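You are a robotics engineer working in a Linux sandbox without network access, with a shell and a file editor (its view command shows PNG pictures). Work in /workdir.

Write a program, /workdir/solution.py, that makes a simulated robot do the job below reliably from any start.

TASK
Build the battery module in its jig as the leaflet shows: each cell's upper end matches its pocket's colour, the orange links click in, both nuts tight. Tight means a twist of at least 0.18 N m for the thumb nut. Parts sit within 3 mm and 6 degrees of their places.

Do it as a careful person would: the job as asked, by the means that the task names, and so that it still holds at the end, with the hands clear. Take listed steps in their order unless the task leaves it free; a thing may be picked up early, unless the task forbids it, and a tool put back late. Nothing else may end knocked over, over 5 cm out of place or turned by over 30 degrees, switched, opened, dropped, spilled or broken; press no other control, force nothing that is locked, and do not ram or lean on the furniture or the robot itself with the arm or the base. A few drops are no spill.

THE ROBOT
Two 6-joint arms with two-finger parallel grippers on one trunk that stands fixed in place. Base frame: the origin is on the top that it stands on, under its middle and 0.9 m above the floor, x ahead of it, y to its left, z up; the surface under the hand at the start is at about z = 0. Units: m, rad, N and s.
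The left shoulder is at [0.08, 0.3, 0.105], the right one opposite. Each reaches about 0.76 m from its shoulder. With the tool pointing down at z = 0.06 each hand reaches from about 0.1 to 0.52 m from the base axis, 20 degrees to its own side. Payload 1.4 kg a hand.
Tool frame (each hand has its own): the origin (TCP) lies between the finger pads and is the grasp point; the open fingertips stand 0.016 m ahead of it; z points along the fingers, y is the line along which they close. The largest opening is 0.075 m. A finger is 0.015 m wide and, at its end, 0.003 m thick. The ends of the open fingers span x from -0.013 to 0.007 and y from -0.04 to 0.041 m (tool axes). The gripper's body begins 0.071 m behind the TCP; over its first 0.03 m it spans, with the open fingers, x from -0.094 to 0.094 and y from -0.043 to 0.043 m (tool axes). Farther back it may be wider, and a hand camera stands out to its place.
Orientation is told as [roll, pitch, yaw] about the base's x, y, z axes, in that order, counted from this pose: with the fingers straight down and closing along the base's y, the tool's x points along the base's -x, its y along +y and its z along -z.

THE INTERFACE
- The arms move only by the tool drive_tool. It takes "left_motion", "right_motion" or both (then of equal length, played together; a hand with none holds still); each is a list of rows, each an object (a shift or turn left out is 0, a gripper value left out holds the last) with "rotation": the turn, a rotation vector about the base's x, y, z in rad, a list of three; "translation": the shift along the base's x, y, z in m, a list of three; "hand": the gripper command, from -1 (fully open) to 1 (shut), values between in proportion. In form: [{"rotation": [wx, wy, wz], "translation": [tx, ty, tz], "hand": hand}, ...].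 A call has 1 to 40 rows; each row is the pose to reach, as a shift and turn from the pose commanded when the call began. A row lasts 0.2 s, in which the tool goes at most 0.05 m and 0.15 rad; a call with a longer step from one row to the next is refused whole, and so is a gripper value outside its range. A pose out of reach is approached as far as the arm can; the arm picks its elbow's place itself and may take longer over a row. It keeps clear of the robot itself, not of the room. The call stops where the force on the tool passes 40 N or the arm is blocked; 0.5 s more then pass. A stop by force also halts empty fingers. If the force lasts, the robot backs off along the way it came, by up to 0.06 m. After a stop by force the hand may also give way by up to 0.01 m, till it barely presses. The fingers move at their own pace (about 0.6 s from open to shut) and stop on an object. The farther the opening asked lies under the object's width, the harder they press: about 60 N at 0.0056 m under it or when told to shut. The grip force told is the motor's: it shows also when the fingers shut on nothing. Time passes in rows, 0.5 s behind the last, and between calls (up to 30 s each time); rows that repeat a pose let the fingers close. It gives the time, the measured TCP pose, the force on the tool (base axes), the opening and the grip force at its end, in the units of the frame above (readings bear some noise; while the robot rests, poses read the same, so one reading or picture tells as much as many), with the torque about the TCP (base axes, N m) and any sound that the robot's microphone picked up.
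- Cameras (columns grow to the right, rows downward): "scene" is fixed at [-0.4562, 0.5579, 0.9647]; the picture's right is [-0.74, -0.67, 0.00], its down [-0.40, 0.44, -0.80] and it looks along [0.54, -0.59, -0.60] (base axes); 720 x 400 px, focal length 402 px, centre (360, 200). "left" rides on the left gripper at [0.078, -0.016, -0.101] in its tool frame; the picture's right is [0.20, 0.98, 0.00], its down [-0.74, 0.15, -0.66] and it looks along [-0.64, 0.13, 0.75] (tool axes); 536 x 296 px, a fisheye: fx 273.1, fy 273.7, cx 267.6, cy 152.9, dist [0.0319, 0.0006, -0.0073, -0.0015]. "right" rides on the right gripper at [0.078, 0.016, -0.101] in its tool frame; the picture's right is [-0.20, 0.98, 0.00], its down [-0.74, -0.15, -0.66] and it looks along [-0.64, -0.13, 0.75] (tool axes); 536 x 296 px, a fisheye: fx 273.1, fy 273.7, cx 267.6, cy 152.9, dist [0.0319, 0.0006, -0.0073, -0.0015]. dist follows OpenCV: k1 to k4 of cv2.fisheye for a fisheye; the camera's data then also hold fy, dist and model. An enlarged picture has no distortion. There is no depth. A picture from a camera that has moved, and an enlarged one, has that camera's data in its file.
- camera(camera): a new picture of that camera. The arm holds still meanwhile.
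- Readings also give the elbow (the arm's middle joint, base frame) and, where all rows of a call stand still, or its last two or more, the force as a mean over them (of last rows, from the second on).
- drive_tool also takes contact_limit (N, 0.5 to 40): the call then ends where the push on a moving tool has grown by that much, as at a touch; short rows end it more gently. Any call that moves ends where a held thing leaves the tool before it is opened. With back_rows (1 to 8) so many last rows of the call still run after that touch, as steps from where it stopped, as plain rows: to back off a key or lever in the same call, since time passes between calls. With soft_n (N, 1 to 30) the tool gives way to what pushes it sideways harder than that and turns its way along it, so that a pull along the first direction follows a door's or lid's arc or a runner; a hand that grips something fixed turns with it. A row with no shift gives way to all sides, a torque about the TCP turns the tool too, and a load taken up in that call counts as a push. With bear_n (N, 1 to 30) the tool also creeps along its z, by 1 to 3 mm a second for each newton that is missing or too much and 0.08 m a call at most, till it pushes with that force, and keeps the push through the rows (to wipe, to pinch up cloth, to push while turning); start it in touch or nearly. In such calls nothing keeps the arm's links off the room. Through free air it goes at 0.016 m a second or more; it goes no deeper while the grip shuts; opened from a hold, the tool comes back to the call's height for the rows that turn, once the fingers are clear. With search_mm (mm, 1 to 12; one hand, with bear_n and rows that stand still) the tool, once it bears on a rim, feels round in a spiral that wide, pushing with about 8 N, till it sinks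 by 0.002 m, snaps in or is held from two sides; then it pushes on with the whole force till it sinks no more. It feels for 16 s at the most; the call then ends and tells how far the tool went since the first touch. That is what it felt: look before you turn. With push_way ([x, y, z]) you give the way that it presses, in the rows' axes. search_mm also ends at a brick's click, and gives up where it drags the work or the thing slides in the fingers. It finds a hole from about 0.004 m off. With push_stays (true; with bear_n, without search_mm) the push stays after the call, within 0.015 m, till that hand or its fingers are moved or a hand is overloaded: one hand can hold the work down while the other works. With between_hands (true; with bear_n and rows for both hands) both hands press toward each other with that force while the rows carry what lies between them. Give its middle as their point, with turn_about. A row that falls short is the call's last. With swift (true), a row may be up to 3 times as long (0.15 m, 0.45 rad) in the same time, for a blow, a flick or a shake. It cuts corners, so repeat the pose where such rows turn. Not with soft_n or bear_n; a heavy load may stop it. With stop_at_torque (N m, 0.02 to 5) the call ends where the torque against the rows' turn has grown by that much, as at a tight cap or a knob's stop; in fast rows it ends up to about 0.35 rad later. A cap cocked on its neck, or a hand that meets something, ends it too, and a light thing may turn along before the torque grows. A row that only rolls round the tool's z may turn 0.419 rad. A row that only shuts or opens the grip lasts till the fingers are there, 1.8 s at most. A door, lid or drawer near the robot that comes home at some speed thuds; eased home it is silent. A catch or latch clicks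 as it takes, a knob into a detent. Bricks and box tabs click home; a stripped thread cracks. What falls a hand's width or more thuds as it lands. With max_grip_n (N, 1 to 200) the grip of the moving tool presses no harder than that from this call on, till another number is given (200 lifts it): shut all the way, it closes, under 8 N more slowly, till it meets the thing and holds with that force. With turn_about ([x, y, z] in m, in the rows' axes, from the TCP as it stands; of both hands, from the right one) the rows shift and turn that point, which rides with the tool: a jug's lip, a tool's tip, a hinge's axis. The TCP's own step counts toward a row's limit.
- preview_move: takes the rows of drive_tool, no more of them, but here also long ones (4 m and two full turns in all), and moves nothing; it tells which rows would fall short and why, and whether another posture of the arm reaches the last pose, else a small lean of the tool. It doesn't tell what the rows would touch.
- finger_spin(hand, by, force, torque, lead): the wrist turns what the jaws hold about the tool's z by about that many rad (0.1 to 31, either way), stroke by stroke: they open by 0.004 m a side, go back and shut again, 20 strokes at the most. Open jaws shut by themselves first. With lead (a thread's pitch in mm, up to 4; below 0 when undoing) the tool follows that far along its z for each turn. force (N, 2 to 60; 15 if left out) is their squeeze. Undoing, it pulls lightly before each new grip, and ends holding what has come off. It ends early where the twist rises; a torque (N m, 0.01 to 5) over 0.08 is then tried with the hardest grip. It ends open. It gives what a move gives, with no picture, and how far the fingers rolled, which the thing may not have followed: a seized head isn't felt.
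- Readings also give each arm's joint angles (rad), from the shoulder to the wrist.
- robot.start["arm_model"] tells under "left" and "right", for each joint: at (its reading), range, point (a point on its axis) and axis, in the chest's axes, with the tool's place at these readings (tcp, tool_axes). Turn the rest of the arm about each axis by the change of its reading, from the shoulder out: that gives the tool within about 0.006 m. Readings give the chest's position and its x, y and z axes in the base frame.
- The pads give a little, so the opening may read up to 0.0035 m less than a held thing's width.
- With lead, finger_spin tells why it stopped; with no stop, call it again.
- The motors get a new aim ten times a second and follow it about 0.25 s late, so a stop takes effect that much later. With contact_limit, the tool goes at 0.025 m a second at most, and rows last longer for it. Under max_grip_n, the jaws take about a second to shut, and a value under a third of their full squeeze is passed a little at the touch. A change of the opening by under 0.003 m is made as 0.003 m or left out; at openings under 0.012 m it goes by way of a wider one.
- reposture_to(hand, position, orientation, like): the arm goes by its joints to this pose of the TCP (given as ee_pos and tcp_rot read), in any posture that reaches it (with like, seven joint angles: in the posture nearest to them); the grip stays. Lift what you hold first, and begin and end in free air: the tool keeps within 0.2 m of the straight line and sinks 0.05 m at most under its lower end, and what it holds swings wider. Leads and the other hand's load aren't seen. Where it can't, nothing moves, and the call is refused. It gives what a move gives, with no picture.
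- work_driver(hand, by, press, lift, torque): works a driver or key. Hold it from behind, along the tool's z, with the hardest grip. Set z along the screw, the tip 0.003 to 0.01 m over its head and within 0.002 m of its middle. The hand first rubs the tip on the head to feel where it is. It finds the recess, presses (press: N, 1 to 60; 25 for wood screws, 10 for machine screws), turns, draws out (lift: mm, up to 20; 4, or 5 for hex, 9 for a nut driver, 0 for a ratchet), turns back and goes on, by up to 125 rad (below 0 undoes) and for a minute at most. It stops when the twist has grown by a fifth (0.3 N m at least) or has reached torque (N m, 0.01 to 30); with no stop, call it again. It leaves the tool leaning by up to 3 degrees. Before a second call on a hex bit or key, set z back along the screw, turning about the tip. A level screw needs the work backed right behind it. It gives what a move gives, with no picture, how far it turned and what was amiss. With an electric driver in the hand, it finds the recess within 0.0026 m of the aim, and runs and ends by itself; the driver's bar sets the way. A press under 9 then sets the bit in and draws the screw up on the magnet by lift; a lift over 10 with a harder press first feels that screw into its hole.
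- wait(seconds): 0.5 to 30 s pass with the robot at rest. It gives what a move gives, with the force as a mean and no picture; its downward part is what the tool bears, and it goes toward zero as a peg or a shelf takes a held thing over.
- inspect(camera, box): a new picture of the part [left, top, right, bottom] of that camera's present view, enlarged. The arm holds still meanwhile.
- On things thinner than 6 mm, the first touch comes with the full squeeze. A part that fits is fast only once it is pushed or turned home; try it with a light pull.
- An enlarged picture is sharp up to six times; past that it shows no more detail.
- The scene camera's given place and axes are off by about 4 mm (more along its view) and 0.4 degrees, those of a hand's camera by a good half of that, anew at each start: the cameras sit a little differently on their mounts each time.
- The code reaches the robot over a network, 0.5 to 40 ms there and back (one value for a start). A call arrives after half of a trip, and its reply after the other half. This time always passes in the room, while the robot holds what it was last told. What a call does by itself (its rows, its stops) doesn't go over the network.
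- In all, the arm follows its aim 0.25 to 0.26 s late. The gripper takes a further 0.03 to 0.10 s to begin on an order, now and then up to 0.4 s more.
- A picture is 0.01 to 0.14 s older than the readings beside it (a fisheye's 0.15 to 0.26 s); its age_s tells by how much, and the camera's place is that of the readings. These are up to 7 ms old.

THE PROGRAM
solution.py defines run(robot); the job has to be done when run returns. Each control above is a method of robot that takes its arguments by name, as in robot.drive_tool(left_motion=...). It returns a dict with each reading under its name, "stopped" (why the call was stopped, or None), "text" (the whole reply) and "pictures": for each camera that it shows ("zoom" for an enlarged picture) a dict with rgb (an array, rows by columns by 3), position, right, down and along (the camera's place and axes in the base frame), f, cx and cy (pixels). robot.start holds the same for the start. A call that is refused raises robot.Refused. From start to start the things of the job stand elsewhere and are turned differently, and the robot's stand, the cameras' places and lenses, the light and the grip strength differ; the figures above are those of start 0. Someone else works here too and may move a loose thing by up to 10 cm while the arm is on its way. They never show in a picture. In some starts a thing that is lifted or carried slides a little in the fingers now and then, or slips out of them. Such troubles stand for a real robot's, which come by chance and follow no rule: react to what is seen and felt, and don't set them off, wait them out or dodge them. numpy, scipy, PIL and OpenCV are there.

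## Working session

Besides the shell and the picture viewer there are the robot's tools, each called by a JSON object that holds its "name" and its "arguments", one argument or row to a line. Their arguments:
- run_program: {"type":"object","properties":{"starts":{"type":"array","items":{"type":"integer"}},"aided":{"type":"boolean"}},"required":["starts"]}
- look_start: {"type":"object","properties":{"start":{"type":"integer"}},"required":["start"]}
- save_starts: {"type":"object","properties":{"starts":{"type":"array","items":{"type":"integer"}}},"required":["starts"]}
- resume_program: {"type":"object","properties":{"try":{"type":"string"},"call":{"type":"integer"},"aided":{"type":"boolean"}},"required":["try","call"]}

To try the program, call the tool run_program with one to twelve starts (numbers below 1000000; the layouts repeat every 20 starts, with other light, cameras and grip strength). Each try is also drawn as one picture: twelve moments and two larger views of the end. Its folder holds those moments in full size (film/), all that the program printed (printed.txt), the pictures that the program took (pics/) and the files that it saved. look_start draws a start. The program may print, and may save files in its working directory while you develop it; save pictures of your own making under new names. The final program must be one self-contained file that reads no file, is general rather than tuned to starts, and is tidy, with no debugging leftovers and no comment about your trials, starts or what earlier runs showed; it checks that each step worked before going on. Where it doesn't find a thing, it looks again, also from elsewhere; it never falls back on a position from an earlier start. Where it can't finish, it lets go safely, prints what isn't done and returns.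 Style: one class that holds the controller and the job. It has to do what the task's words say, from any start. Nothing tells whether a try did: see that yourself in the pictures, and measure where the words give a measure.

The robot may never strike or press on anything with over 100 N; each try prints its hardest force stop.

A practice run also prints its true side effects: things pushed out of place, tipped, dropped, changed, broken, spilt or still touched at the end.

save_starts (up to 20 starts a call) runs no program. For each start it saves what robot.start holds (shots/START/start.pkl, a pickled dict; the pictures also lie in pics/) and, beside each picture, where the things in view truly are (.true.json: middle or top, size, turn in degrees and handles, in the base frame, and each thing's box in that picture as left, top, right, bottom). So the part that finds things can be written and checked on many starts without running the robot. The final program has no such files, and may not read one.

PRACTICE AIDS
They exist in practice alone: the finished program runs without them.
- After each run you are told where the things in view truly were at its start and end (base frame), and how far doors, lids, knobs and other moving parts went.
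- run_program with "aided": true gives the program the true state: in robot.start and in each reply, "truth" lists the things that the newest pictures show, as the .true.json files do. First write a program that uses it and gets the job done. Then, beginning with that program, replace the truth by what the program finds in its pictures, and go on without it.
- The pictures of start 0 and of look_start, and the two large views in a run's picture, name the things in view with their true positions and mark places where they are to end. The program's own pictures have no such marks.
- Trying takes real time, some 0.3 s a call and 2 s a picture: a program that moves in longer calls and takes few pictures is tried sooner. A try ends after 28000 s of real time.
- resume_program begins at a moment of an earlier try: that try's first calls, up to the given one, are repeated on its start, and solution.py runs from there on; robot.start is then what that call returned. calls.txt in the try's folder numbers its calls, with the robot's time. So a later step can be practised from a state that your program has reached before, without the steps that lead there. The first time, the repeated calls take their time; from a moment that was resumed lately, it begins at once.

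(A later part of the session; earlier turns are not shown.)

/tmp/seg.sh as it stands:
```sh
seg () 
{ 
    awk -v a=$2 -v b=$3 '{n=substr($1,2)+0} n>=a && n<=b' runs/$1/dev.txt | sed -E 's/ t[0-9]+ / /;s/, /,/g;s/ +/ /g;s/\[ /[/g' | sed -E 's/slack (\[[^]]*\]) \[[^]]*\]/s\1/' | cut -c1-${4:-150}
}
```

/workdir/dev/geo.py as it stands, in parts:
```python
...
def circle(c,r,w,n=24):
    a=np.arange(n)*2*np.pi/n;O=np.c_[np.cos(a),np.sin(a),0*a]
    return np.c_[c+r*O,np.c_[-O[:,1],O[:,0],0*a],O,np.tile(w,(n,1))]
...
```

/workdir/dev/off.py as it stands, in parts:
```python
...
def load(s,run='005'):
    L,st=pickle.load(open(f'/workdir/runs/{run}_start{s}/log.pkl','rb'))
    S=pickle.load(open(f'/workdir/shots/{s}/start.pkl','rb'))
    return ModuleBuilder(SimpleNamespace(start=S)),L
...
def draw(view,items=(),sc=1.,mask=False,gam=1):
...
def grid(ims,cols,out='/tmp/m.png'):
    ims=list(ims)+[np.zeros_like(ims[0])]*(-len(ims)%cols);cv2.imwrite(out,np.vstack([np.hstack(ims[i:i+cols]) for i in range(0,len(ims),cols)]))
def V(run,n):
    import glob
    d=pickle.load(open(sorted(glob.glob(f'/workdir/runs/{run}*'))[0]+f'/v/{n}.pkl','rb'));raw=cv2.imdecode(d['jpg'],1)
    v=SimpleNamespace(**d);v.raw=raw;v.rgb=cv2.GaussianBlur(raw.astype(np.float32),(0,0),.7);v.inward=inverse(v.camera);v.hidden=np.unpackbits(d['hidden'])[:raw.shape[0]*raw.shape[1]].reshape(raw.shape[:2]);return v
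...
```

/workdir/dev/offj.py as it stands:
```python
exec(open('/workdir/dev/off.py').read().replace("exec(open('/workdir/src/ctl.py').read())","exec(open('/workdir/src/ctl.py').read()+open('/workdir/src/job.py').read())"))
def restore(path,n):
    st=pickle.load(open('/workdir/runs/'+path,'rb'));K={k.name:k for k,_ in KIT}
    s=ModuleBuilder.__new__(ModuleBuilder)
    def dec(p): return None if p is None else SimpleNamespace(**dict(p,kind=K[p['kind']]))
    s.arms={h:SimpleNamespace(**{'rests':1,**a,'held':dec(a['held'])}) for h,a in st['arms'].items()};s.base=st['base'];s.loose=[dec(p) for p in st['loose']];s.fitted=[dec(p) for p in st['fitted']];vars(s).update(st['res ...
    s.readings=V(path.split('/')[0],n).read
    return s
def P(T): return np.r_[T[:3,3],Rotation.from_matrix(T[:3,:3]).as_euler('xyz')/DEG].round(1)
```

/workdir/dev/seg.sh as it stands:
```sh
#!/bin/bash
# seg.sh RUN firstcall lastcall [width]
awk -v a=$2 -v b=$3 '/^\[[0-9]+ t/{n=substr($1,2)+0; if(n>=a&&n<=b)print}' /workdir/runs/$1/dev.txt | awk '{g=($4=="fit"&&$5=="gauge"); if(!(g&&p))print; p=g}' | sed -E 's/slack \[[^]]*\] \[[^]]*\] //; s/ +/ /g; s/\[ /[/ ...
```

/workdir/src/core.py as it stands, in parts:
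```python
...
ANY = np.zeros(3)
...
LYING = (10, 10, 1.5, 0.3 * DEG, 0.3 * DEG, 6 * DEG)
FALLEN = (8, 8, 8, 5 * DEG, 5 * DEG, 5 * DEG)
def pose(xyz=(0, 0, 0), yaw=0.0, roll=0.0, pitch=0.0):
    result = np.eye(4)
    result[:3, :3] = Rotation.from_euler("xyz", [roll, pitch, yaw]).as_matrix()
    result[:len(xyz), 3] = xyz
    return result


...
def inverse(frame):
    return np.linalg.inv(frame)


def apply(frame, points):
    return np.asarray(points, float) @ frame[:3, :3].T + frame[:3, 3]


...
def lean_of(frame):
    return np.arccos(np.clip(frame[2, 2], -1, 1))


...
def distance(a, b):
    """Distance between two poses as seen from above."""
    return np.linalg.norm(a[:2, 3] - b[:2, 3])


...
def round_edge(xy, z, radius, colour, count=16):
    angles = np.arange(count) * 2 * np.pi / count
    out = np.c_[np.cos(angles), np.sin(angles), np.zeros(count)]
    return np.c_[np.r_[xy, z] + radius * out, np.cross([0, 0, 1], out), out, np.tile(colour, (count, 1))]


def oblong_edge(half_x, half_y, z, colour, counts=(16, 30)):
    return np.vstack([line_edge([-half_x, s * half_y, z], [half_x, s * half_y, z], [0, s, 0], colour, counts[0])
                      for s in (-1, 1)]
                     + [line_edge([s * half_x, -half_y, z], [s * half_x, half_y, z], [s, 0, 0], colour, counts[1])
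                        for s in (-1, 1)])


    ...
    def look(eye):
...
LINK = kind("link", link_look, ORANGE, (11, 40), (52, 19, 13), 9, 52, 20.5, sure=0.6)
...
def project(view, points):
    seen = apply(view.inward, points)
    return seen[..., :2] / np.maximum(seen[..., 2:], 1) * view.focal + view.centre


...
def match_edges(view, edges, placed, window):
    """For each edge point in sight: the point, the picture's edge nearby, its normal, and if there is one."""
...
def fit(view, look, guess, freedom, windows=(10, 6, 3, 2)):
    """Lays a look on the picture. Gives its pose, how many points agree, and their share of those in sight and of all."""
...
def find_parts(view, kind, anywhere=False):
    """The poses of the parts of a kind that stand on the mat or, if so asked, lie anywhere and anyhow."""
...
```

```bash
cd /workdir; . /tmp/seg.sh; grep -n "p9[4-9]\]\|p10[0-3]\]" runs/051_start242/dev.txt | sed -E 's/, /,/g;s/ +/ /g;s/\[ /[/g' | cut -c1-190 | head -60; echo; grep -E "noticed|PLAN|>> |Error" runs/051_start242/dev.txt | awk '{n=substr($1,2)+0} n>=430' | cut -c1-200 | head -70
```

```text
514:[368 t464 p94] fit gauge 54 0.93 d [-0.2 -0.2 0.3] [0. -0.1 -0. ]
515:[369 t466 p94] r 2 [328.5 -10.3 29.2] [0.2 -0.1 50.2] slack [1.5 0.3 -1.3] [0.2 -0.2 -0.1] F [0.6,1.1,1.1] w 66.2 0.0 
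516:[370 t467 p94] r 6 [328.4 -8.8 58. ] [0.2 -0.2 50.3] slack [0.1 -1.6 1.2] [-0. 0. -0.1] F [-0.7,-1.4,-1.5] w 66.2 0.1 
517:[370 t467 p94] << set_down 
518:[370 t467 p94] << shift 
519:[370 t467 p94] >> take left link
520:[371 t469 p94] r 4 [327.9 -8.3 110.3] [0.2 -0.2 50.4] slack [0.6 -0.5 1. ] [-0. -0. -0.1] F [-2.3,-2.3,-1.4] w 66.2 0.1 
521:[372 t473 p94] r 18 [250.2 -380.6 167.4] [-0.1 -0. 22.3] slack [-0.2 0.6 0.6] [0.1 0.1 0.2] F [-0.7,0.9,-1.1] w 66.2 0.0 
522:[373 t477 p94] l 18 [334. -15.9 159.2] [4.9 -0.9 -129.9] slack [-4.4 6. -3.9] [1.5 1. -0.3] F [-5.2,8.4,-6.0] w 74.2 0.0 
523:[374 t477 p95] noticed lin(328,-16,1)
524:[375 t480 p95] l 10 [329.8 -14.6 51.5] [-0. 0.1 -130. ] slack [-1.4 -1.7 -2.3] [-0.1 0.1 -0.1] F [0.2,-0.2,0.4] w 65.8 0.1 
525:[376 t481 p95] l 2 [327.7 -15.6 49. ] [-0.1 0.1 -130. ] slack [-0.7 -2.2 -2.1] [-0.2 0.1 -0.1] F [0.3,-0.5,0.0] w 65.8 0.0 
526:[377 t481 p96] fit track 78 0.97 d [-0.8 1.4 0.6] [-0. -0. -0.2]
527:[377 t481 p96] fit track 78 0.97 d [-0.8 1.4 0.6] [-0. 0. -0.2]
528:[378 t482 p96] l 4 [327.3 -14.5 36. ] [-0. 0.1 -130.1] slack [0.4 -0.3 -2.1] [-0.1 0. -0.2] F [-1.5,0.9,-0.3] w 65.8 0.0 
529:[379 t483 p96] l 2 [327.9 -14.8 34.9] [-0. 0.1 -130.2] slack [0.1 -0.4 -3.3] [-0.2 0.1 -0.2] F [-0.9,0.7,0.5] w 65.8 0.1 
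530:[380 t483 p97] fit track 77 0.96 d [0.4 0.7 0.1] [-0. 0. 0.]
531:[380 t483 p97] fit track 77 0.96 d [0.4 0.8 0.1] [-0. 0. 0.]
532:[381 t484 p97] l 2 [328.1 -13.9 33.5] [-0.1 0.1 -130.2] slack [0. -0.5 -2.9] [-0.3 0.1 -0.1] F [0.5,-0.5,1.6] w 65.8 0.0 
533:[382 t486 p97] l 2 [327.9 -14.2 30.1] [-0. -0.2 -130.5] slack [0.1 -0.2 0.4] [-0. -0. 0.1] F [-0.3,-0.8,1.3] w 51.2 25.9 {'max_grip_n': 30} 
534:[383 t488 p97] l 6 [328.1 -13.7 56.3] [-0.4 -0.1 -130.4] slack [-0.2 -0.4 3.9] [-0.2 -0.4 -0.1] F [0.4,-0.8,-1.2] w 51.2 26.4 
535:[383 t488 p97] << take True
536:[383 t488 p97] >> insert_link
537:[384 t489 p97] l 5 [326.2 -10.7 130.7] [-0.3 -0.2 -130.5] slack [1.8 -3. -0.7] [0.2 0.1 0.2] F [-1.6,3.4,-1.4] w 51.2 26.4 
538:[385 t491 p97] l 8 [240.2 71.9 158.5] [-0.5 0.1 -90.3] slack [0.6 -1.3 -0.9] [-0.3 -0.4 0.2] F [-0.3,0.0,-0.7] w 51.2 26.6 
539:[386 t493 p97] l 6 [239.4 72. 107.5] [-0.5 -0. -90.2] slack [1.5 -1.3 -0.2] [-0.2 -0.4 0.1] F [0.5,-0.7,0.2] w 51.2 26.4 
540:[387 t494 p97] l 2 [240.5 70.9 106.8] [-0.2 -0.3 -90.1] slack [1.8 -1.5 0.1] [-0.1 -0.5 0.1] F [0.2,-0.1,0.1] w 51.2 26.4 
541:[388 t494 p98] fit gauge 52 0.9 d [0.1 1.1 -0.3] [2.1 -0.2 0. ]
542:[388 t494 p98] fit refine_base 136 1.0 d [-0.8 -0.5 -0.1] [-0.2 0. -0.3]
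543:[389 t495 p98] l 2 [239.9 68.8 106.2] [-0. -1.9 -90.4] slack [1.7 -0.3 1. ] [-0.4 -0.2 0.1] F [0.3,-0.6,-0.4] w 51.2 26.3 
544:[390 t496 p98] l 2 [240.4 70.7 107.3] [-0.1 -2.3 -90.3] slack [1.1 -1.1 1.2] [-0.3 0.1 0. ] F [0.3,-1.4,-0.4] w 51.2 26.2 
545:[391 t497 p98] l 2 [240.1 70.7 107.1] [-0.4 -2.6 -90.2] slack [0.8 -1.8 1.6] [-0. -0. -0.1] F [-0.1,0.6,-1.6] w 51.2 26.3 
546:[392 t498 p98] l 2 [239.7 69.1 109. ] [-0.5 -2.5 -90.6] slack [1. -0.8 0.2] [0.2 -0.2 0.1] F [-2.9,4.6,-2.5] w 51.2 26.2 
547:[393 t499 p98] l 2 [240.4 70.2 107.9] [-0.3 -2. -90.4] slack [0.4 -1.1 -0. ] [-0. -0.2 0.1] F [0.7,-0.8,-0.8] w 51.2 26.4 
548:[394 t501 p98] l 6 [240.4 70.8 102.8] [-0.3 -2.3 -90.4] slack [-0.5 -0.8 -4.2] [0.1 0. -0.1] F [1.5,-2.1,4.4] w 51.2 26.6 
549:[394 t501 p98] LOWER True ('link',np.float64(1.7))
550:[394 t501 p98] >> let_go
551:[395 t502 p98] l 2 [239.9 70.7 102.3] [0.1 -2.6 -90.3] slack [-0. -0.7 -3.9] [0.3 0.4 -0.2] F [0.0,0.0,2.0] w 66.2 0.1 
552:[396 t504 p98] l 6 [240.2 72.8 130. ] [-0.3 -2.1 -90.4] slack [-0.4 -2.1 2.5] [-0.5 -0.4 0.1] F [-1.2,-0.3,-0.9] w 66.2 0.1 
553:[397 t504 p99] fit track 28 0.35 d [-2.2 0.7 0.1] [0. 0. 4.5]
554:[397 t504 p99] fit track 24 0.3 d [2.6 0.7 -0.5] [0. 0. 4.6]
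555:[397 t504 p99] << let_go False
556:[397 t504 p99] << insert_link False
557:[397 t504 p99] >> survey 
558:[397 t504 p99] << survey 
559:[397 t504 p99] PLAN link [240,71,85,-1,0,0] ('left',[240,71,105,0,-1,-90],()) 0.0
560:[397 t504 p99] >> shift link left
561:[397 t504 p99] >> take left link
562:[398 t505 p99] l 3 [239.8 73.5 156.5] [-0.2 -2.1 -90.4] slack [0.3 -0.7 -0.2] [0.1 0.1 0. ] F [-1.8,0.9,-1.4] w 66.2 0.0 
563:[399 t506 p99] l 4 [239.8 71.6 167.4] [-0.2 -0.4 -90.2] slack [-0.2 -0.8 0.5] [0.4 -0.2 0.2] F [0.2,1.1,0.0] w 75.0 0.0 
564:[400 t506 p100] noticed 
565:[401 t506 p101] fit track 26 0.33 d [2. -0.2 -0.6] [1. 3.3 2.5]
566:[401 t506 p101] fit track 28 0.35 d [2.9 0.6 -2.8] [-1.7 -1.4 -1.9]
567:[401 t506 p101] << take False
568:[401 t506 p101] << shift 
569:[401 t506 p101] >> survey 
570:[402 t508 p101] l 3 [256.1 64.3 168. ] [-0.2 -0.2 -90.2] slack [1.5 -1.1 -0.1] [0.2 -0.1 0.2] F [-1.2,1.8,-3.3] w 75.0 0.2 
571:[403 t508 p102] noticed 
572:[404 t513 p102] l 16 [246.6 88.7 169. ] [0.2 0.2 -0.2] slack [0.6 -0.5 -0.9] [-0.2 -0.2 0.2] F [0.9,-0.4,0.0] w 75.0 0.1 
573:[405 t513 p103] noticed lin(247,56,67)ASTRAY[-1,-3,-6]

[432 t550 p111] >> take left link
[436 t560 p112] noticed lin(270,-213,1) lin(270,-174,1) lin(236,-74,-0) thu(207,-189,-0) thu(207,-140,-0)
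[444 t571 p114] >> insert_link
[456 t585 p116] >> let_go
[459 t588 p117] >> press_link link
[473 t612 p117] >> survey 
[473 t612 p117] PLAN link [240, 74, 85, 0, 0, 1] ('left', [240, 74, 105, 0, 0, -89], ()) 0.0
[473 t612 p117] >> shift link left
[473 t612 p117] >> take left link
[476 t617 p118] noticed 
[490 t630 p122] >> set_down left 
[493 t634 p123] noticed 
[498 t642 p124] >> take left link
[502 t645 p126] noticed lin(331,-7,13)ASTRAY[180, 0, -40]
[502 t645 p126] >> survey 
[502 t645 p126] PLAN link [331, -7, 25, 180, 0, -40] ('left', [326, -14, 30, 0, 33, -130], ([282, -84, 25, 106, 0, 84], [279, -84, 34, 0, -41, -6], 4)) 0.5
[502 t645 p126] >> shift link left 
[502 t645 p126] >> take left link
[505 t648 p128] noticed lin(329,-8,13)ASTRAY[180, 0, -40] lin(312,-123,97)ASTRAY[0, 1, 90]
[505 t648 p128] >> survey 
[505 t648 p128] PLAN link [270, -213, 13, 0, 0, 0] ('right', [270, -213, 34, 0, 0, 0], ()) 0.0
[505 t648 p128] >> shift link right
[505 t648 p128] >> take right link
[509 t656 p130] noticed lin(273,-170,0)ASTRAY[0, 0, 0] lin(274,-246,-1) lin(274,-284,-1) lin(271,-207,5)ASTRAY[1, 11, 0] lid(370,-213,-1)ASTRAY[0, 0, 1] thu(211,-184,1) thu(211,-137,1)
[521 t670 p133] >> set_down right 
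[521 t670 p133] >> set_down right
```

```bash
cd /workdir; cat dev/off.py | head -50; cat > /tmp/q12.py <<'E'
exec(open('/workdir/dev/offj.py').read())
run='051_start242'
ims=[]
for n in (102,127):
    v=V(run,n)
    r=find_parts(v,LINK,True)
    print(n,[P(p).tolist() for p in r])
    im=np.clip(v.rgb,0,255).astype(np.uint8).copy()
    im=cv2.resize(im,None,fx=1.5,fy=1.5)
    for p in r:
        e=LINK.look(apply(inverse(p),v.camera[:3,3]))
        for q in project(v,apply(p,e[:,:3]))*1.5: cv2.circle(im,tuple(int(x) for x in q),1,(0,255,0),-1)
        f=fit(v,LINK.look,p,FALLEN);print('  ',f.share,f.whole,f.count)
    ims.append(im)
cv2.imwrite('/tmp/m.png',np.hstack(ims)[...,::-1]);print(ims[0].shape)
E
python3 /tmp/q12.py
```

```text
import pickle,sys,time
exec(open('/workdir/src/core.py').read());exec(open('/workdir/src/ctl.py').read())
np.set_printoptions(precision=2,suppress=True,linewidth=170)
def load(s,run='005'):
    L,st=pickle.load(open(f'/workdir/runs/{run}_start{s}/log.pkl','rb'))
    S=pickle.load(open(f'/workdir/shots/{s}/start.pkl','rb'))
    return ModuleBuilder(SimpleNamespace(start=S)),L
def vw(b,l): b.readings=l['read'];return b.new_view(l['h'],l['pic'])
def draw(view,items=(),sc=1.,mask=False,gam=1):
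    im=(255*(np.clip(view.rgb[...,::-1],0,255)/255)**gam).astype(np.uint8)
    if mask:im[view.hidden>0]=im[view.hidden>0]//2+np.uint8([60,0,60])
    im=cv2.resize(im,None,fx=sc,fy=sc,interpolation=cv2.INTER_CUBIC if sc>1 else cv2.INTER_AREA)
    for look,T in items:
        P=look(apply(inverse(T),view.camera[:3,3]))[:,:3] if callable(look) else look
        for u in project(view,apply(T,P)):
            if np.abs(u).max()<3000: cv2.circle(im,tuple(np.round(((u+.5)*sc-.5)*16).astype(int)),12,(0,255,0),-1,cv2.LINE_AA,4)
    return im
def grid(ims,cols,out='/tmp/m.png'):
    ims=list(ims)+[np.zeros_like(ims[0])]*(-len(ims)%cols);cv2.imwrite(out,np.vstack([np.hstack(ims[i:i+cols]) for i in range(0,len(ims),cols)]))
def V(run,n):
    import glob
    d=pickle.load(open(sorted(glob.glob(f'/workdir/runs/{run}*'))[0]+f'/v/{n}.pkl','rb'));raw=cv2.imdecode(d['jpg'],1)
    v=SimpleNamespace(**d);v.raw=raw;v.rgb=cv2.GaussianBlur(raw.astype(np.float32),(0,0),.7);v.inward=inverse(v.camera);v.hidden=np.unpackbits(d['hidden'])[:raw.shape[0]*raw.shape[1]].reshape(raw.shape[:2]);return v
def show(run,ns,cols,sc=.7,gam=1,out='/tmp/m.png'):
    ims=[]
    for n in ns:
        v=V(run,n);v.rgb=v.raw;im=draw(v,sc=sc,gam=gam);cv2.putText(im,f'{n} {v.tag}',(3,14),0,.45,(0,255,255),1);ims.append(im)
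    grid(ims,cols,out)
def bundle(views,model,par,T0,free,sig=(.5,.5,.4,.1*DEG,.1*DEG,.2*DEG),Ws=(12,8,5,3,2,2),thr=None):
    par=dict(par);n=len(free);x=np.r_[[par[k] for k in free],np.zeros(3+6*len(views))]
    def un(x):
        g=SimpleNamespace(**dict(par,**dict(zip(free,x))));T=T0@pose(x[n:n+2],x[n+2])
        return g,[T@from_twist(x[n+3+6*j:][:6]) for j in range(len(views))]
    for W in Ws:
        g,Ts=un(x);ms=[]
        for v,T in zip(views,Ts):
            eye=apply(inverse(T),v.camera[:3,3]);E=model(g,eye);k=in_sight(v,project(v,apply(T,E[:,:3])));P,q,nn,ok=match_edges(v,E,T,W);ms.append((eye,np.where(k)[0][ok],q[ok],nn[ok]))
        def f(x):
            g,Ts=un(x);r=np.concatenate([((project(v,apply(T,model(g,eye)[i,:3]))-q)*nn).sum(1) for v,T,(eye,i,q,nn) in zip(views,Ts,ms)]);c=W/6
            return np.r_[np.sign(r)*c*np.sqrt(np.log1p((r/c)**2)),(x[n+3:].reshape(-1,6)/sig).ravel()*.5,(x[:n]-[par[k] for k in free])*.02]
        r=least_squares(f,x,x_scale=np.r_[np.ones(n),1,1,.02,np.tile(sig,len(views))],max_nfev=8);x=r.x
    g,Ts=un(x);print({k:round(float(v),2) for k,v in zip(free,x)},'pos',(T0@pose(x[n:n+2]))[:2,3],'med',np.median(np.abs(r.fun)).round(2))
    return g,Ts
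def rect(v,T,hx,hy,z,ppm=4):
    x,y=np.meshgrid(np.arange(hx,-hx,-1/ppm),np.arange(hy,-hy,-1/ppm),indexing='ij');uv=project(v,apply(T,np.stack([x,y,0*x+z],-1))).astype(np.float32)
    return cv2.remap(v.raw[...,::-1].copy(),uv[...,0],uv[...,1],cv2.INTER_CUBIC)
import os; os.system('rm -f /tmp/m.png')
def overlay(run,n,k,T,fr=LYING,half=(110,110),sc=2,look=None,ws=(10,6,3,2)):
    v=V(run,n) if isinstance(run,str) else run;look=look or k.look;f=fit(v,look,T,fr,ws)
    E=look(apply(inverse(f.pose),v.camera[:3,3]));P,q,nn,ok=match_edges(v,E,f.pose,2);u=project(v,apply(f.pose,P));miss=np.abs(((u-q)*nn).sum(1))
102 [[247.2, 56.4, 79.0, -0.6, -3.2, -6.0]]
   0.7 0.7 56
127 [[329.5, -7.8, 10.0, -0.0, -0.0, -40.1]]
   0.675 0.675 54
(804, 804, 3)
```

View /tmp/m.png

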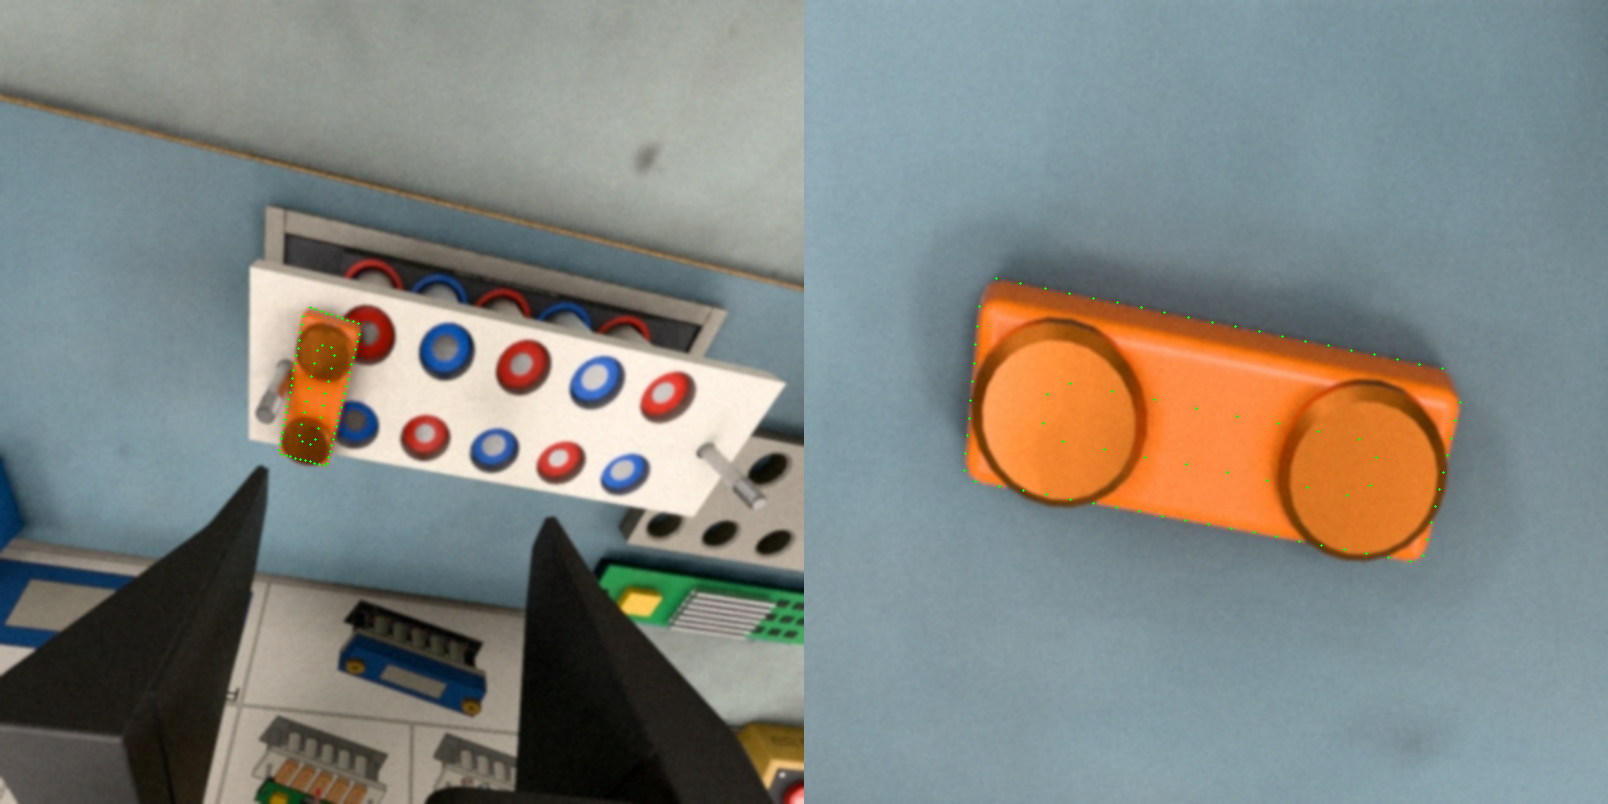

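```bash
cd /workdir; cat > /tmp/q12.py <<'E'
exec(open('/workdir/dev/offj.py').read())
run='051_start242'
ims=[]
for n in (126,128):
    v=V(run,n)
    r=find_parts(v,LINK,True)
    print(n,[P(p).tolist() for p in r])
    for p in r:
        f=fit(v,LINK.look,p,FALLEN);print('  ',f.share,f.whole,f.count)
    ims.append(draw(v,[(LINK.look,p) for p in r],1.3))
grid(ims,2)
E
python3 /tmp/q12.py; cat /tmp/q11.py; ls runs | cut -d_ -f1 | sort | uniq -c | tail -20 | tr '\n' ' '; df -h /workdir | tail -1
```

```text
126 [[268.7, -214.6, 12.1, -0.0, -0.0, -0.1], [268.8, -175.4, 12.2, -0.0, -0.0, 0.4], [329.8, -7.4, 27.2, 177.7, 0.3, -40.2], [403.8, -44.9, 88.6, 90.6, 9.0, 87.3], [311.7, -122.6, 108.9, -0.3, 1.3, 89.8]]
   1.0 1.0 80
   0.9875 0.9875 79
   0.9239130434782609 0.9239130434782609 85
   0.8043478260869565 0.8043478260869565 74
   0.7142857142857143 0.6875 55
128 [[273.0, -169.5, 12.2, -0.0, 0.0, 0.2], [274.0, -245.8, 11.1, -0.0, 0.0, 0.2], [274.3, -283.8, 11.3, -0.0, 0.0, 0.3], [270.4, -207.2, 19.8, -0.4, 11.4, -0.2]]
   0.975 0.975 78
   0.975 0.975 78
   0.925 0.925 74
   0.8625 0.8625 69
exec(open('/workdir/dev/offj.py').read())
import glob,os,re,inspect
src=open('/workdir/src/core.py').read();i=src.index('def find_parts');old=src[i:src.index('def coincide')].replace('def find_parts','def old_parts').replace('if anywhere and kind is LINK else placed','if False else placed').replace('def flattened','def unused');exec(old)
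for r in sys.argv[1:]:
    txt=open(f'/workdir/runs/{r}/dev.txt').read()
    ns=sorted({int(m[1])-1 for m in re.finditer(r' p(\d+)\] noticed[^\n]*lin\([-\d,]*\)ASTRAY',txt)})
    same=0
    for n in ns:
        v=V(r,n);A,B=old_parts(v,LINK,True),find_parts(v,LINK,True)
        for a in A:
            b=min(B,key=lambda b:distance(a,b))
            if np.linalg.norm(gap(a,b)*[1,1,1,50,50,50])<4: same+=1;continue
            T=[t for t in v.truth or [] if 'link' in t['name']];t=min(T,key=lambda t:np.linalg.norm(1000*np.array(t['centre'][:2])-np.array([256,127])+v.base[:2,3]-a[:2,3]),default=None)
            print(r[4:],n,P(a).round().astype(int),'->',P(b).round().astype(int)[2:5],'true z,tilt',t and (round(1000*t['foot_top_z'][0]),t['tilt']))
    print(r,len(ns),'views',same,'same')
      1 032       1 033       4 034       1 035      10 036      10 037      12 038       4 039       1 040       1 041       6 042       4 043       4 044       4 045      12 046      12 047      12 048       1 049       5 050      12 051 /dev/vda        252G   19G   63G  23% /
```

View /tmp/m.png

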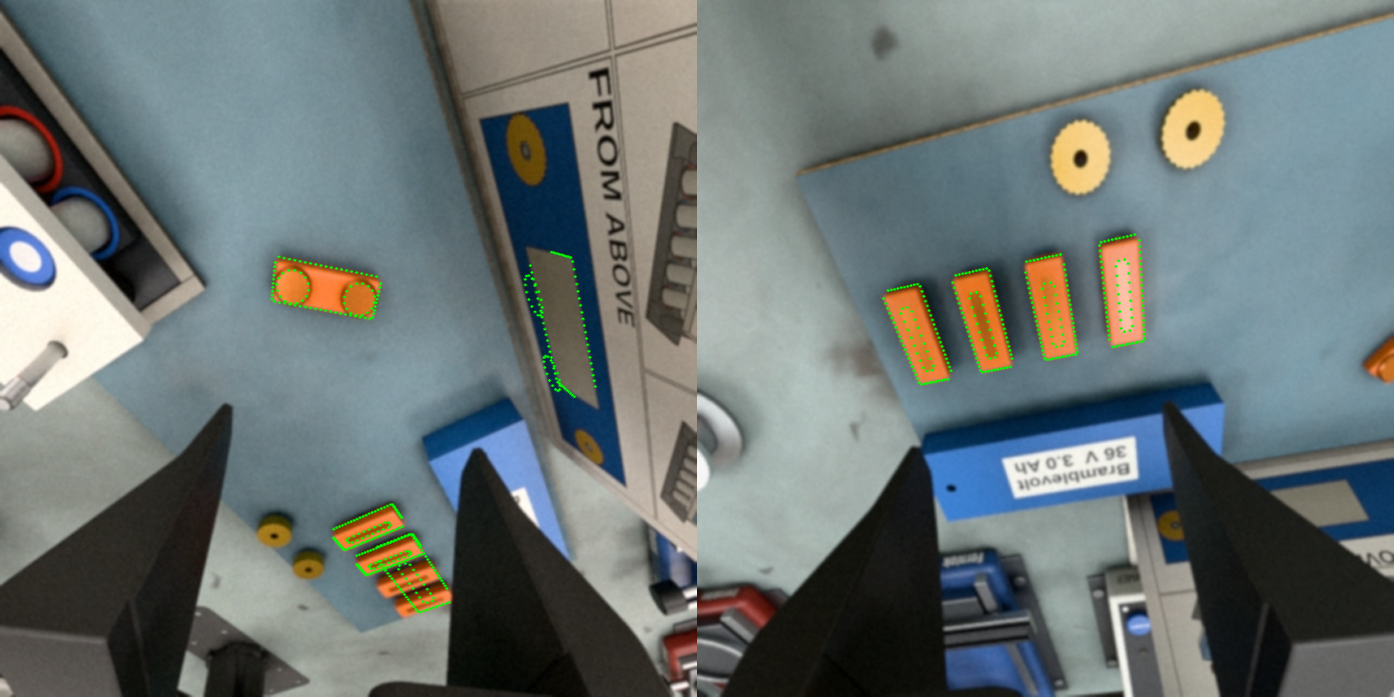

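```bash
cd /workdir; cat > /tmp/q13.py <<'E'
exec(open('/workdir/dev/offj.py').read())
import glob,os,re
rows=[]
for d in sorted(glob.glob('/workdir/runs/0[45]*_start*/')):
    r=d.split('/')[-2]
    if not os.path.exists(d+'fits.pkl') or r[:3] not in sys.argv[1].split(','):continue
    txt=open(d+'dev.txt').read()
    fits,_=pickle.load(open(d+'fits.pkl','rb'))
    seen=set()
    for n,who,pts in fits:
        if who!='track' or n in seen or len(pts) not in range(76,95):continue
        v=V(r,n)
        if not v.truth: continue
        c=pts.mean(0)
        T=[t for t in v.truth if 'link' in t['name']]
        if not T: continue
        loc=lambda t:np.r_[1000*np.array(t['centre'][:2])-np.array([256,127])+v.base[:2,3],1000*t['centre'][2]]
        t=min(T,key=lambda t:np.linalg.norm(loc(t)-c))
        if np.linalg.norm(loc(t)-c)>18 or 20<t['tilt']<160: continue
        u,s,w=np.linalg.svd(pts-c)
        if not 14<s[0]/np.sqrt(len(pts))<24 or s[1]/np.sqrt(len(pts))>9: continue
        seen.add(n)
        g=pose([*c[:2],c[2]-9],np.arctan2(w[0,1],w[0,0]))
        a=fit(v,LINK.look,g,FALLEN,(14,9,5,3,2))
        b=fit(v,LINK.look,a.pose@pose([0,0,15.7],roll=np.pi),FALLEN,(14,9,5,3,2))
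        rows.append((r,n,v.tag,t['tilt'],a.share,a.whole,b.share,b.whole))
up=[x for x in rows if x[3]<90];dn=[x for x in rows if x[3]>90]
print(len(up),len(dn))
for x in sorted(up,key=lambda x:x[4]-x[6])[:12]:print('UP',*x[:4],np.round(x[4:],2))
print('lowest up share');
for x in sorted(up,key=lambda x:x[4])[:12]:print('UP',*x[:4],np.round(x[4:],2))
print(np.percentile([x[4] for x in up],[1,5,25,50]))
for x in dn:print('DN',*x[:4],np.round(x[4:],2))
E
time python3 /tmp/q13.py 045,047,048,050,051
```

```text
708 13
UP 045_start28 147 take 12 [0.74 0.74 0.82 0.82]
UP 048_start224 124 let_go 0 [0.71 0.71 0.68 0.68]
UP 051_start237 109 let_go 0 [0.89 0.89 0.78 0.78]
UP 051_start238 120 let_go 0 [0.91 0.91 0.79 0.79]
UP 045_start28 148 take 12 [0.92 0.92 0.8  0.8 ]
UP 047_start217 98 let_go 0 [0.82 0.82 0.7  0.7 ]
UP 048_start225 119 let_go 0 [0.91 0.91 0.78 0.78]
UP 045_start28 131 take 13 [0.9  0.9  0.76 0.76]
UP 048_start222 110 let_go 0 [0.85 0.85 0.71 0.71]
UP 050_start232 112 take 0 [0.94 0.94 0.79 0.79]
UP 045_start28 102 let_go 0 [0.95 0.95 0.8  0.8 ]
UP 045_start28 174 take 12 [0.95 0.95 0.8  0.8 ]
lowest up share
UP 048_start224 124 let_go 0 [0.71 0.71 0.68 0.68]
UP 045_start28 147 take 12 [0.74 0.74 0.82 0.82]
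UP 047_start217 98 let_go 0 [0.82 0.82 0.7  0.7 ]
UP 047_start218 98 let_go 0 [0.85 0.85 0.7  0.7 ]
UP 048_start222 110 let_go 0 [0.85 0.85 0.71 0.71]
UP 047_start215 113 let_go 0 [0.86 0.86 0.68 0.68]
UP 047_start215 123 let_go 0 [0.89 0.89 0.74 0.74]
UP 047_start218 118 let_go 0 [0.89 0.89 0.73 0.73]
UP 047_start220 98 let_go 0 [0.89 0.89 0.74 0.74]
UP 051_start237 109 let_go 0 [0.89 0.89 0.78 0.78]
UP 051_start248 91 take 0 [0.89 0.89 0.62 0.62]
UP 051_start248 113 take 0 [0.89 0.89 0.71 0.71]
[0.89 0.93 0.95 0.96]
DN 051_start242 98 let_go 180 [0.4  0.4  0.42 0.42]
DN 051_start242 100 take 180 [0.34 0.34 0.36 0.36]
DN 051_start242 105 take 180 [0.64 0.64 0.72 0.72]
DN 051_start242 106 take 180 [0.64 0.64 0.73 0.73]
DN 051_start242 107 take 180 [0.6  0.6  0.71 0.71]
DN 051_start242 108 take 180 [0.64 0.64 0.72 0.72]
DN 051_start242 112 take 180 [0.75 0.75 0.7  0.7 ]
DN 051_start242 113 take 180 [0.69 0.69 0.72 0.72]
DN 051_start242 116 let_go 180 [0.61 0.61 0.66 0.66]
DN 051_start242 118 take 180 [0.66 0.66 0.77 0.77]
DN 051_start242 119 take 180 [0.7  0.7  0.71 0.71]
DN 051_start242 120 take 180 [0.69 0.69 0.65 0.65]
DN 051_start242 121 take 180 [0.7  0.7  0.7  0.67]
real	0m20.852s
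user	0m19.742s
sys	0m0.664s
```

```bash
cd /workdir; python3 - <<'E'
s=open('/tmp/q13.py').read()
s=s.replace("rows.append((r,n,v.tag,t['tilt'],a.share,a.whole,b.share,b.whole))","rows.append((r,n,v.tag,t['tilt'],a.share,agree(v,oblong_edge(18,3,13,ANY,(16,2)),a.pose),b.share,agree(v,np.vstack([round_edge([x,0],0,7.6,ANY) for x in (-16.5,16.5)]),b.pose)));keep[r,n]=(a.pose,b.pose)")
s=s.replace("rows=[]","""rows=[];keep={}
def agree(v,E,T):
    p,q,nn,ok=match_edges(v,E,T,2)
    return (ok&(np.abs(((project(v,apply(T,p))-q)*nn).sum(1))<1.2)).mean() if len(p) else -1""")
s=s.replace("key=lambda x:x[4]-x[6])[:12]","key=lambda x:x[5])[:16]").replace("key=lambda x:x[4])[:12]","key=lambda x:x[4])[:0]")
s+="""
pickle.dump((rows,keep),open('/tmp/linkfits.pkl','wb'))
ims=[]
for r,n in [('051_start242',105),('051_start242',112),('051_start242',116),('048_start224',124),('045_start28',147),('047_start217',98)]:
    v=V(r,n);a,b=keep[r,n];im=draw(v,[(LINK.look,b if '242' in r else a)],2.2);c=(project(v,apply(a,[0,0,7]))*2.2).astype(int)
    ims.append(cv2.getRectSubPix(im,(420,300),(float(c[0]),float(c[1]))))
grid(ims,3)
"""
open('/tmp/q14.py','w').write(s)
E
time python3 /tmp/q14.py 045,047,048,050,051
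```

```text
708 13
UP 045_start28 147 take 12 [0.74 0.06 0.82 0.56]
UP 045_start28 131 take 13 [0.9  0.56 0.76 0.38]
UP 045_start28 184 let_go 13 [0.92 0.61 0.66 0.31]
UP 045_start28 149 take 12 [0.94 0.64 0.78 0.38]
UP 047_start218 98 let_go 0 [0.85 0.64 0.7  0.19]
UP 045_start28 198 take 12 [0.92 0.69 0.75 0.44]
UP 045_start28 148 take 12 [0.92 0.72 0.8  0.5 ]
UP 048_start225 129 let_go 0 [0.92 0.72 0.71 0.16]
UP 045_start28 187 take 13 [0.91 0.75 0.76 0.41]
UP 048_start224 104 let_go 0 [0.92 0.75 0.72 0.34]
UP 051_start241 99 let_go 0 [0.92 0.75 0.75 0.25]
UP 045_start3 102 let_go 0 [0.91 0.78 0.74 0.34]
UP 047_start215 103 let_go 0 [0.9  0.78 0.72 0.31]
UP 047_start217 118 let_go 0 [0.94 0.78 0.72 0.28]
UP 050_start236 153 let_go 0 [0.92 0.78 0.76 0.34]
UP 051_start243 108 let_go 0 [0.94 0.78 0.73 0.31]
lowest up share
[0.89 0.93 0.95 0.96]
DN 051_start242 98 let_go 180 [0.4  0.47 0.42 0.47]
DN 051_start242 100 take 180 [0.34 0.61 0.36 0.5 ]
DN 051_start242 105 take 180 [0.64 0.19 0.72 0.59]
DN 051_start242 106 take 180 [0.64 0.42 0.73 0.62]
DN 051_start242 107 take 180 [0.6  0.22 0.71 0.78]
DN 051_start242 108 take 180 [0.64 0.39 0.72 0.81]
DN 051_start242 112 take 180 [0.75 0.31 0.7  0.47]
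DN 051_start242 113 take 180 [0.69 0.28 0.72 0.59]
DN 051_start242 116 let_go 180 [0.61 0.33 0.66 0.41]
DN 051_start242 118 take 180 [0.66 0.42 0.77 0.72]
DN 051_start242 119 take 180 [0.7  0.44 0.71 0.62]
DN 051_start242 120 take 180 [0.69 0.53 0.65 0.53]
DN 051_start242 121 take 180 [0.7  0.61 0.7  0.75]
real	0m20.782s
user	0m20.556s
sys	0m0.372s
```

View /tmp/m.png

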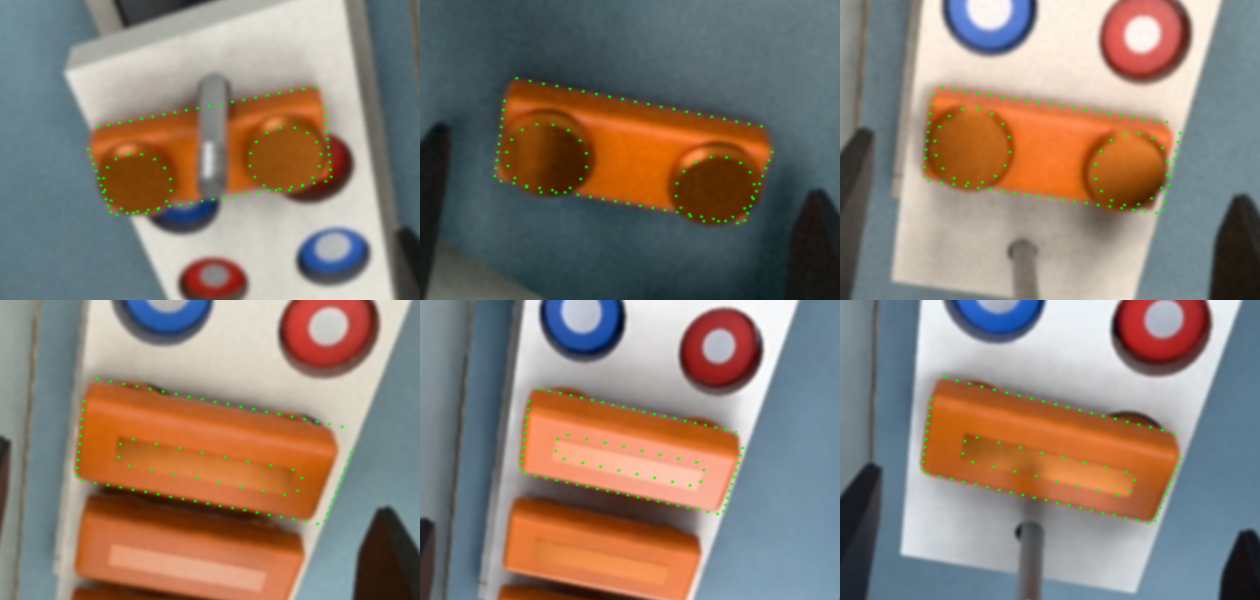

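```bash
cd /workdir; cat > /tmp/q15.py <<'E'
exec(open('/workdir/dev/offj.py').read())
rows,keep=pickle.load(open('/tmp/linkfits.pkl','rb'))
def strip(view,placed):
    grid=np.stack(np.meshgrid(np.linspace(-5,5,21),np.linspace(-7,7,15),[12.4],indexing='ij'),-1)[:,:,0][...,[1,0,2]]
    pixels=project(view,apply(placed,grid)).astype(np.float32)
    band=np.median(cv2.remap(view.rgb,pixels,None,cv2.INTER_LINEAR),axis=1)
    return np.linalg.norm(detrend(band,axis=0).std(0))/(band.mean()+20)
out=[]
for x in rows:
    v=V(x[0],x[1]);out.append((strip(v,keep[x[0],x[1]][0]),)+x)
up=sorted(o for o in out if o[4]<90);dn=sorted(o for o in out if o[4]>90)
for o in up[:14]:print('UP',round(o[0],4),*o[1:5],round(o[5],2))
print(np.percentile([o[0] for o in up],[1,5,25,50]))
for o in dn:print('DN',round(o[0],4),*o[1:5],round(o[5],2))
# far views
import glob,re
far=[]
for d in sorted(glob.glob('/workdir/runs/051_start*/'))+sorted(glob.glob('/workdir/runs/048_start*/')):
    r=d.split('/')[-2];txt=open(d+'dev.txt').read()
    for n in sorted({int(m[1])-1 for m in re.finditer(r' p(\d+)\] noticed[^\n]*lin\(',txt)})[::2]:
        v=V(r,n)
        for p in find_parts(v,LINK,r.endswith('242')):
            if lean_of(p)<.3 and distance(p,v.camera)<220:
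                T=[t for t in v.truth or [] if 'link' in t['name']]
                if not T: continue
                t=min(T,key=lambda t:np.linalg.norm(1000*np.array(t['centre'][:2])-np.array([256,127])+v.base[:2,3]-p[:2,3]))
                far.append((strip(v,p),r,n,t['tilt'],round(fit(v,LINK.look,p,LYING,(3,2)).share,2),round(distance(p,v.camera))))
far.sort();print(len(far))
for o in far[:22]:print(round(o[0],4),*o[1:])
print('flipped',[(round(o[0],4),)+o[1:] for o in far if o[3]>90])
E
time python3 /tmp/q15.py
```

```text
UP 0.0369 045_start28 198 take 12 0.93
UP 0.0387 048_start228 118 let_go 0 0.96
UP 0.0416 047_start215 103 let_go 0 0.9
UP 0.0419 047_start218 108 let_go 0 0.91
UP 0.0445 045_start28 148 take 12 0.93
UP 0.0466 048_start228 98 let_go 0 0.93
UP 0.0478 047_start220 108 let_go 0 0.97
UP 0.0483 047_start428 116 let_go 0 0.96
UP 0.0516 050_start236 153 let_go 0 0.93
UP 0.0517 045_start28 131 take 13 0.9
UP 0.052 051_start248 113 take 0 0.89
UP 0.053 051_start237 109 let_go 0 0.89
UP 0.0531 051_start241 109 let_go 0 0.93
UP 0.0557 045_start28 160 take 12 0.95
[0.05 0.07 0.31 0.52]
DN 0.0066 051_start242 116 let_go 180 0.61
DN 0.0089 051_start242 112 take 180 0.75
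DN 0.0121 051_start242 113 take 180 0.69
DN 0.0124 051_start242 118 take 180 0.66
DN 0.0177 051_start242 121 take 180 0.7
DN 0.0242 051_start242 120 take 180 0.69
DN 0.0243 051_start242 119 take 180 0.7
DN 0.0591 051_start242 105 take 180 0.64
DN 0.0601 051_start242 107 take 180 0.6
DN 0.0621 051_start242 106 take 180 0.64
DN 0.0652 051_start242 108 take 180 0.64
DN 0.1932 051_start242 98 let_go 180 0.4
DN 0.2245 051_start242 100 take 180 0.34
424
0.009 051_start242 127 180 0.62 75
0.0149 048_start227 99 0 0.86 18
0.0158 048_start226 117 0 0.84 18
0.0172 048_start226 96 0 0.66 107
0.0172 051_start242 103 180 0.72 70
0.0187 048_start227 99 0 0.97 50
0.0193 051_start239 109 0 0.82 20
0.0198 051_start240 17 0 0.75 169
0.02 048_start223 112 0 0.99 52
0.0203 048_start223 112 0 0.89 23
0.0208 048_start223 122 0 0.99 46
0.0208 048_start231 99 0 0.95 82
0.021 051_start239 99 0 0.95 18
0.0211 048_start214 131 0 0.99 85
0.0211 048_start231 109 0 0.95 83
0.0216 048_start229 110 0 0.82 19
0.0217 048_start214 121 0 0.99 82
0.0217 048_start224 115 0 0.97 84
0.0218 048_start223 102 0 0.95 22
0.022 048_start224 135 0 0.96 79
0.0221 051_start239 109 0 0.97 50
0.0222 048_start228 109 0 0.97 81
flipped [(np.float32(0.009), '051_start242', 127, 180, 0.62, 75), (np.float32(0.0172), '051_start242', 103, 180, 0.72, 70), (np.float32(0.0237), '051_start242', 111, 180, 0.82, 87)]
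real	0m21.378s
user	0m21.200s
sys	0m0.651s
```

```bash
cd /workdir; python3 - <<'E'
s=open('/tmp/q15.py').read()
i=s.index('def strip');j=s.index('out=[]')
s=s[:i]+'''def strip(view,placed):
    halves=[[[[side*x,y,13] for x in np.linspace(4,15,23)] for y in np.linspace(-5,5,11)] for side in (-1,1)]
    out=[]
    for half in halves:
        rows=cv2.remap(view.rgb,project(view,apply(placed,half)).astype(np.float32),None,cv2.INTER_LINEAR)
        out.append(np.median(np.linalg.norm(detrend(rows,axis=1).std(1),axis=1))/(rows.mean()+20))
    return min(out)
'''+s[j:]
s=s.replace("up[:14]","up[-12:]").replace("[1,5,25,50]","[50,75,95,99]").replace("far[:22]","far[-22:]")
open('/tmp/q16.py','w').write(s)
E
time python3 /tmp/q16.py
```

```text
UP 0.0322 047_start220 95 take 0 0.97
UP 0.0329 048_start226 119 take 0 0.95
UP 0.0332 048_start228 105 take 0 1.0
UP 0.0333 050_start234 137 let_go 0 0.99
UP 0.0334 047_start610 120 take 0 0.97
UP 0.0335 050_start232 112 take 0 0.94
UP 0.0343 045_start10 126 take 0 1.0
UP 0.035 047_start348 106 let_go 0 0.99
UP 0.0353 051_start242 96 take 0 0.97
UP 0.0353 048_start228 115 take 0 1.0
UP 0.0361 048_start228 95 take 0 0.99
UP 0.0477 050_start236 146 take 0 1.0
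[0.02 0.02 0.03 0.03]
DN 0.0761 051_start242 100 take 180 0.34
DN 0.1389 051_start242 119 take 180 0.7
DN 0.1549 051_start242 116 let_go 180 0.61
DN 0.1715 051_start242 98 let_go 180 0.4
DN 0.1722 051_start242 105 take 180 0.64
DN 0.1822 051_start242 106 take 180 0.64
DN 0.1833 051_start242 118 take 180 0.66
DN 0.2042 051_start242 107 take 180 0.6
DN 0.2329 051_start242 121 take 180 0.7
DN 0.2355 051_start242 120 take 180 0.69
DN 0.2378 051_start242 108 take 180 0.64
DN 0.2418 051_start242 112 take 180 0.75
DN 0.2509 051_start242 113 take 180 0.69
424
0.0144 051_start245 106 0 1.0 87
0.015 051_start248 137 0 1.0 88
0.0154 051_start246 116 0 1.0 90
0.0155 048_start228 19 0 1.0 87
0.0155 051_start242 111 0 1.0 164
0.0159 048_start228 19 0 0.97 53
0.0162 048_start225 145 0 1.0 88
0.0162 051_start246 136 0 1.0 89
0.0163 051_start238 106 0 1.0 91
0.0163 048_start230 124 0 1.0 83
0.0164 051_start248 127 0 1.0 84
0.0168 051_start244 96 0 0.99 51
0.0168 048_start227 124 0 1.0 91
0.0169 051_start248 107 0 1.0 86
0.0177 048_start225 125 0 1.0 89
0.0177 048_start225 115 0 1.0 89
0.0191 051_start248 117 0 1.0 85
0.0193 048_start225 135 0 1.0 89
0.0847 051_start242 94 0 0.7 211
0.1678 051_start242 111 180 0.82 87
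0.1759 051_start242 103 180 0.72 70
0.2274 051_start242 127 180 0.62 75
flipped [(np.float32(0.1678), '051_start242', 111, 180, 0.82, 87), (np.float32(0.1759), '051_start242', 103, 180, 0.72, 70), (np.float32(0.2274), '051_start242', 127, 180, 0.62, 75)]
real	0m21.538s
user	0m21.484s
sys	0m0.561s
```

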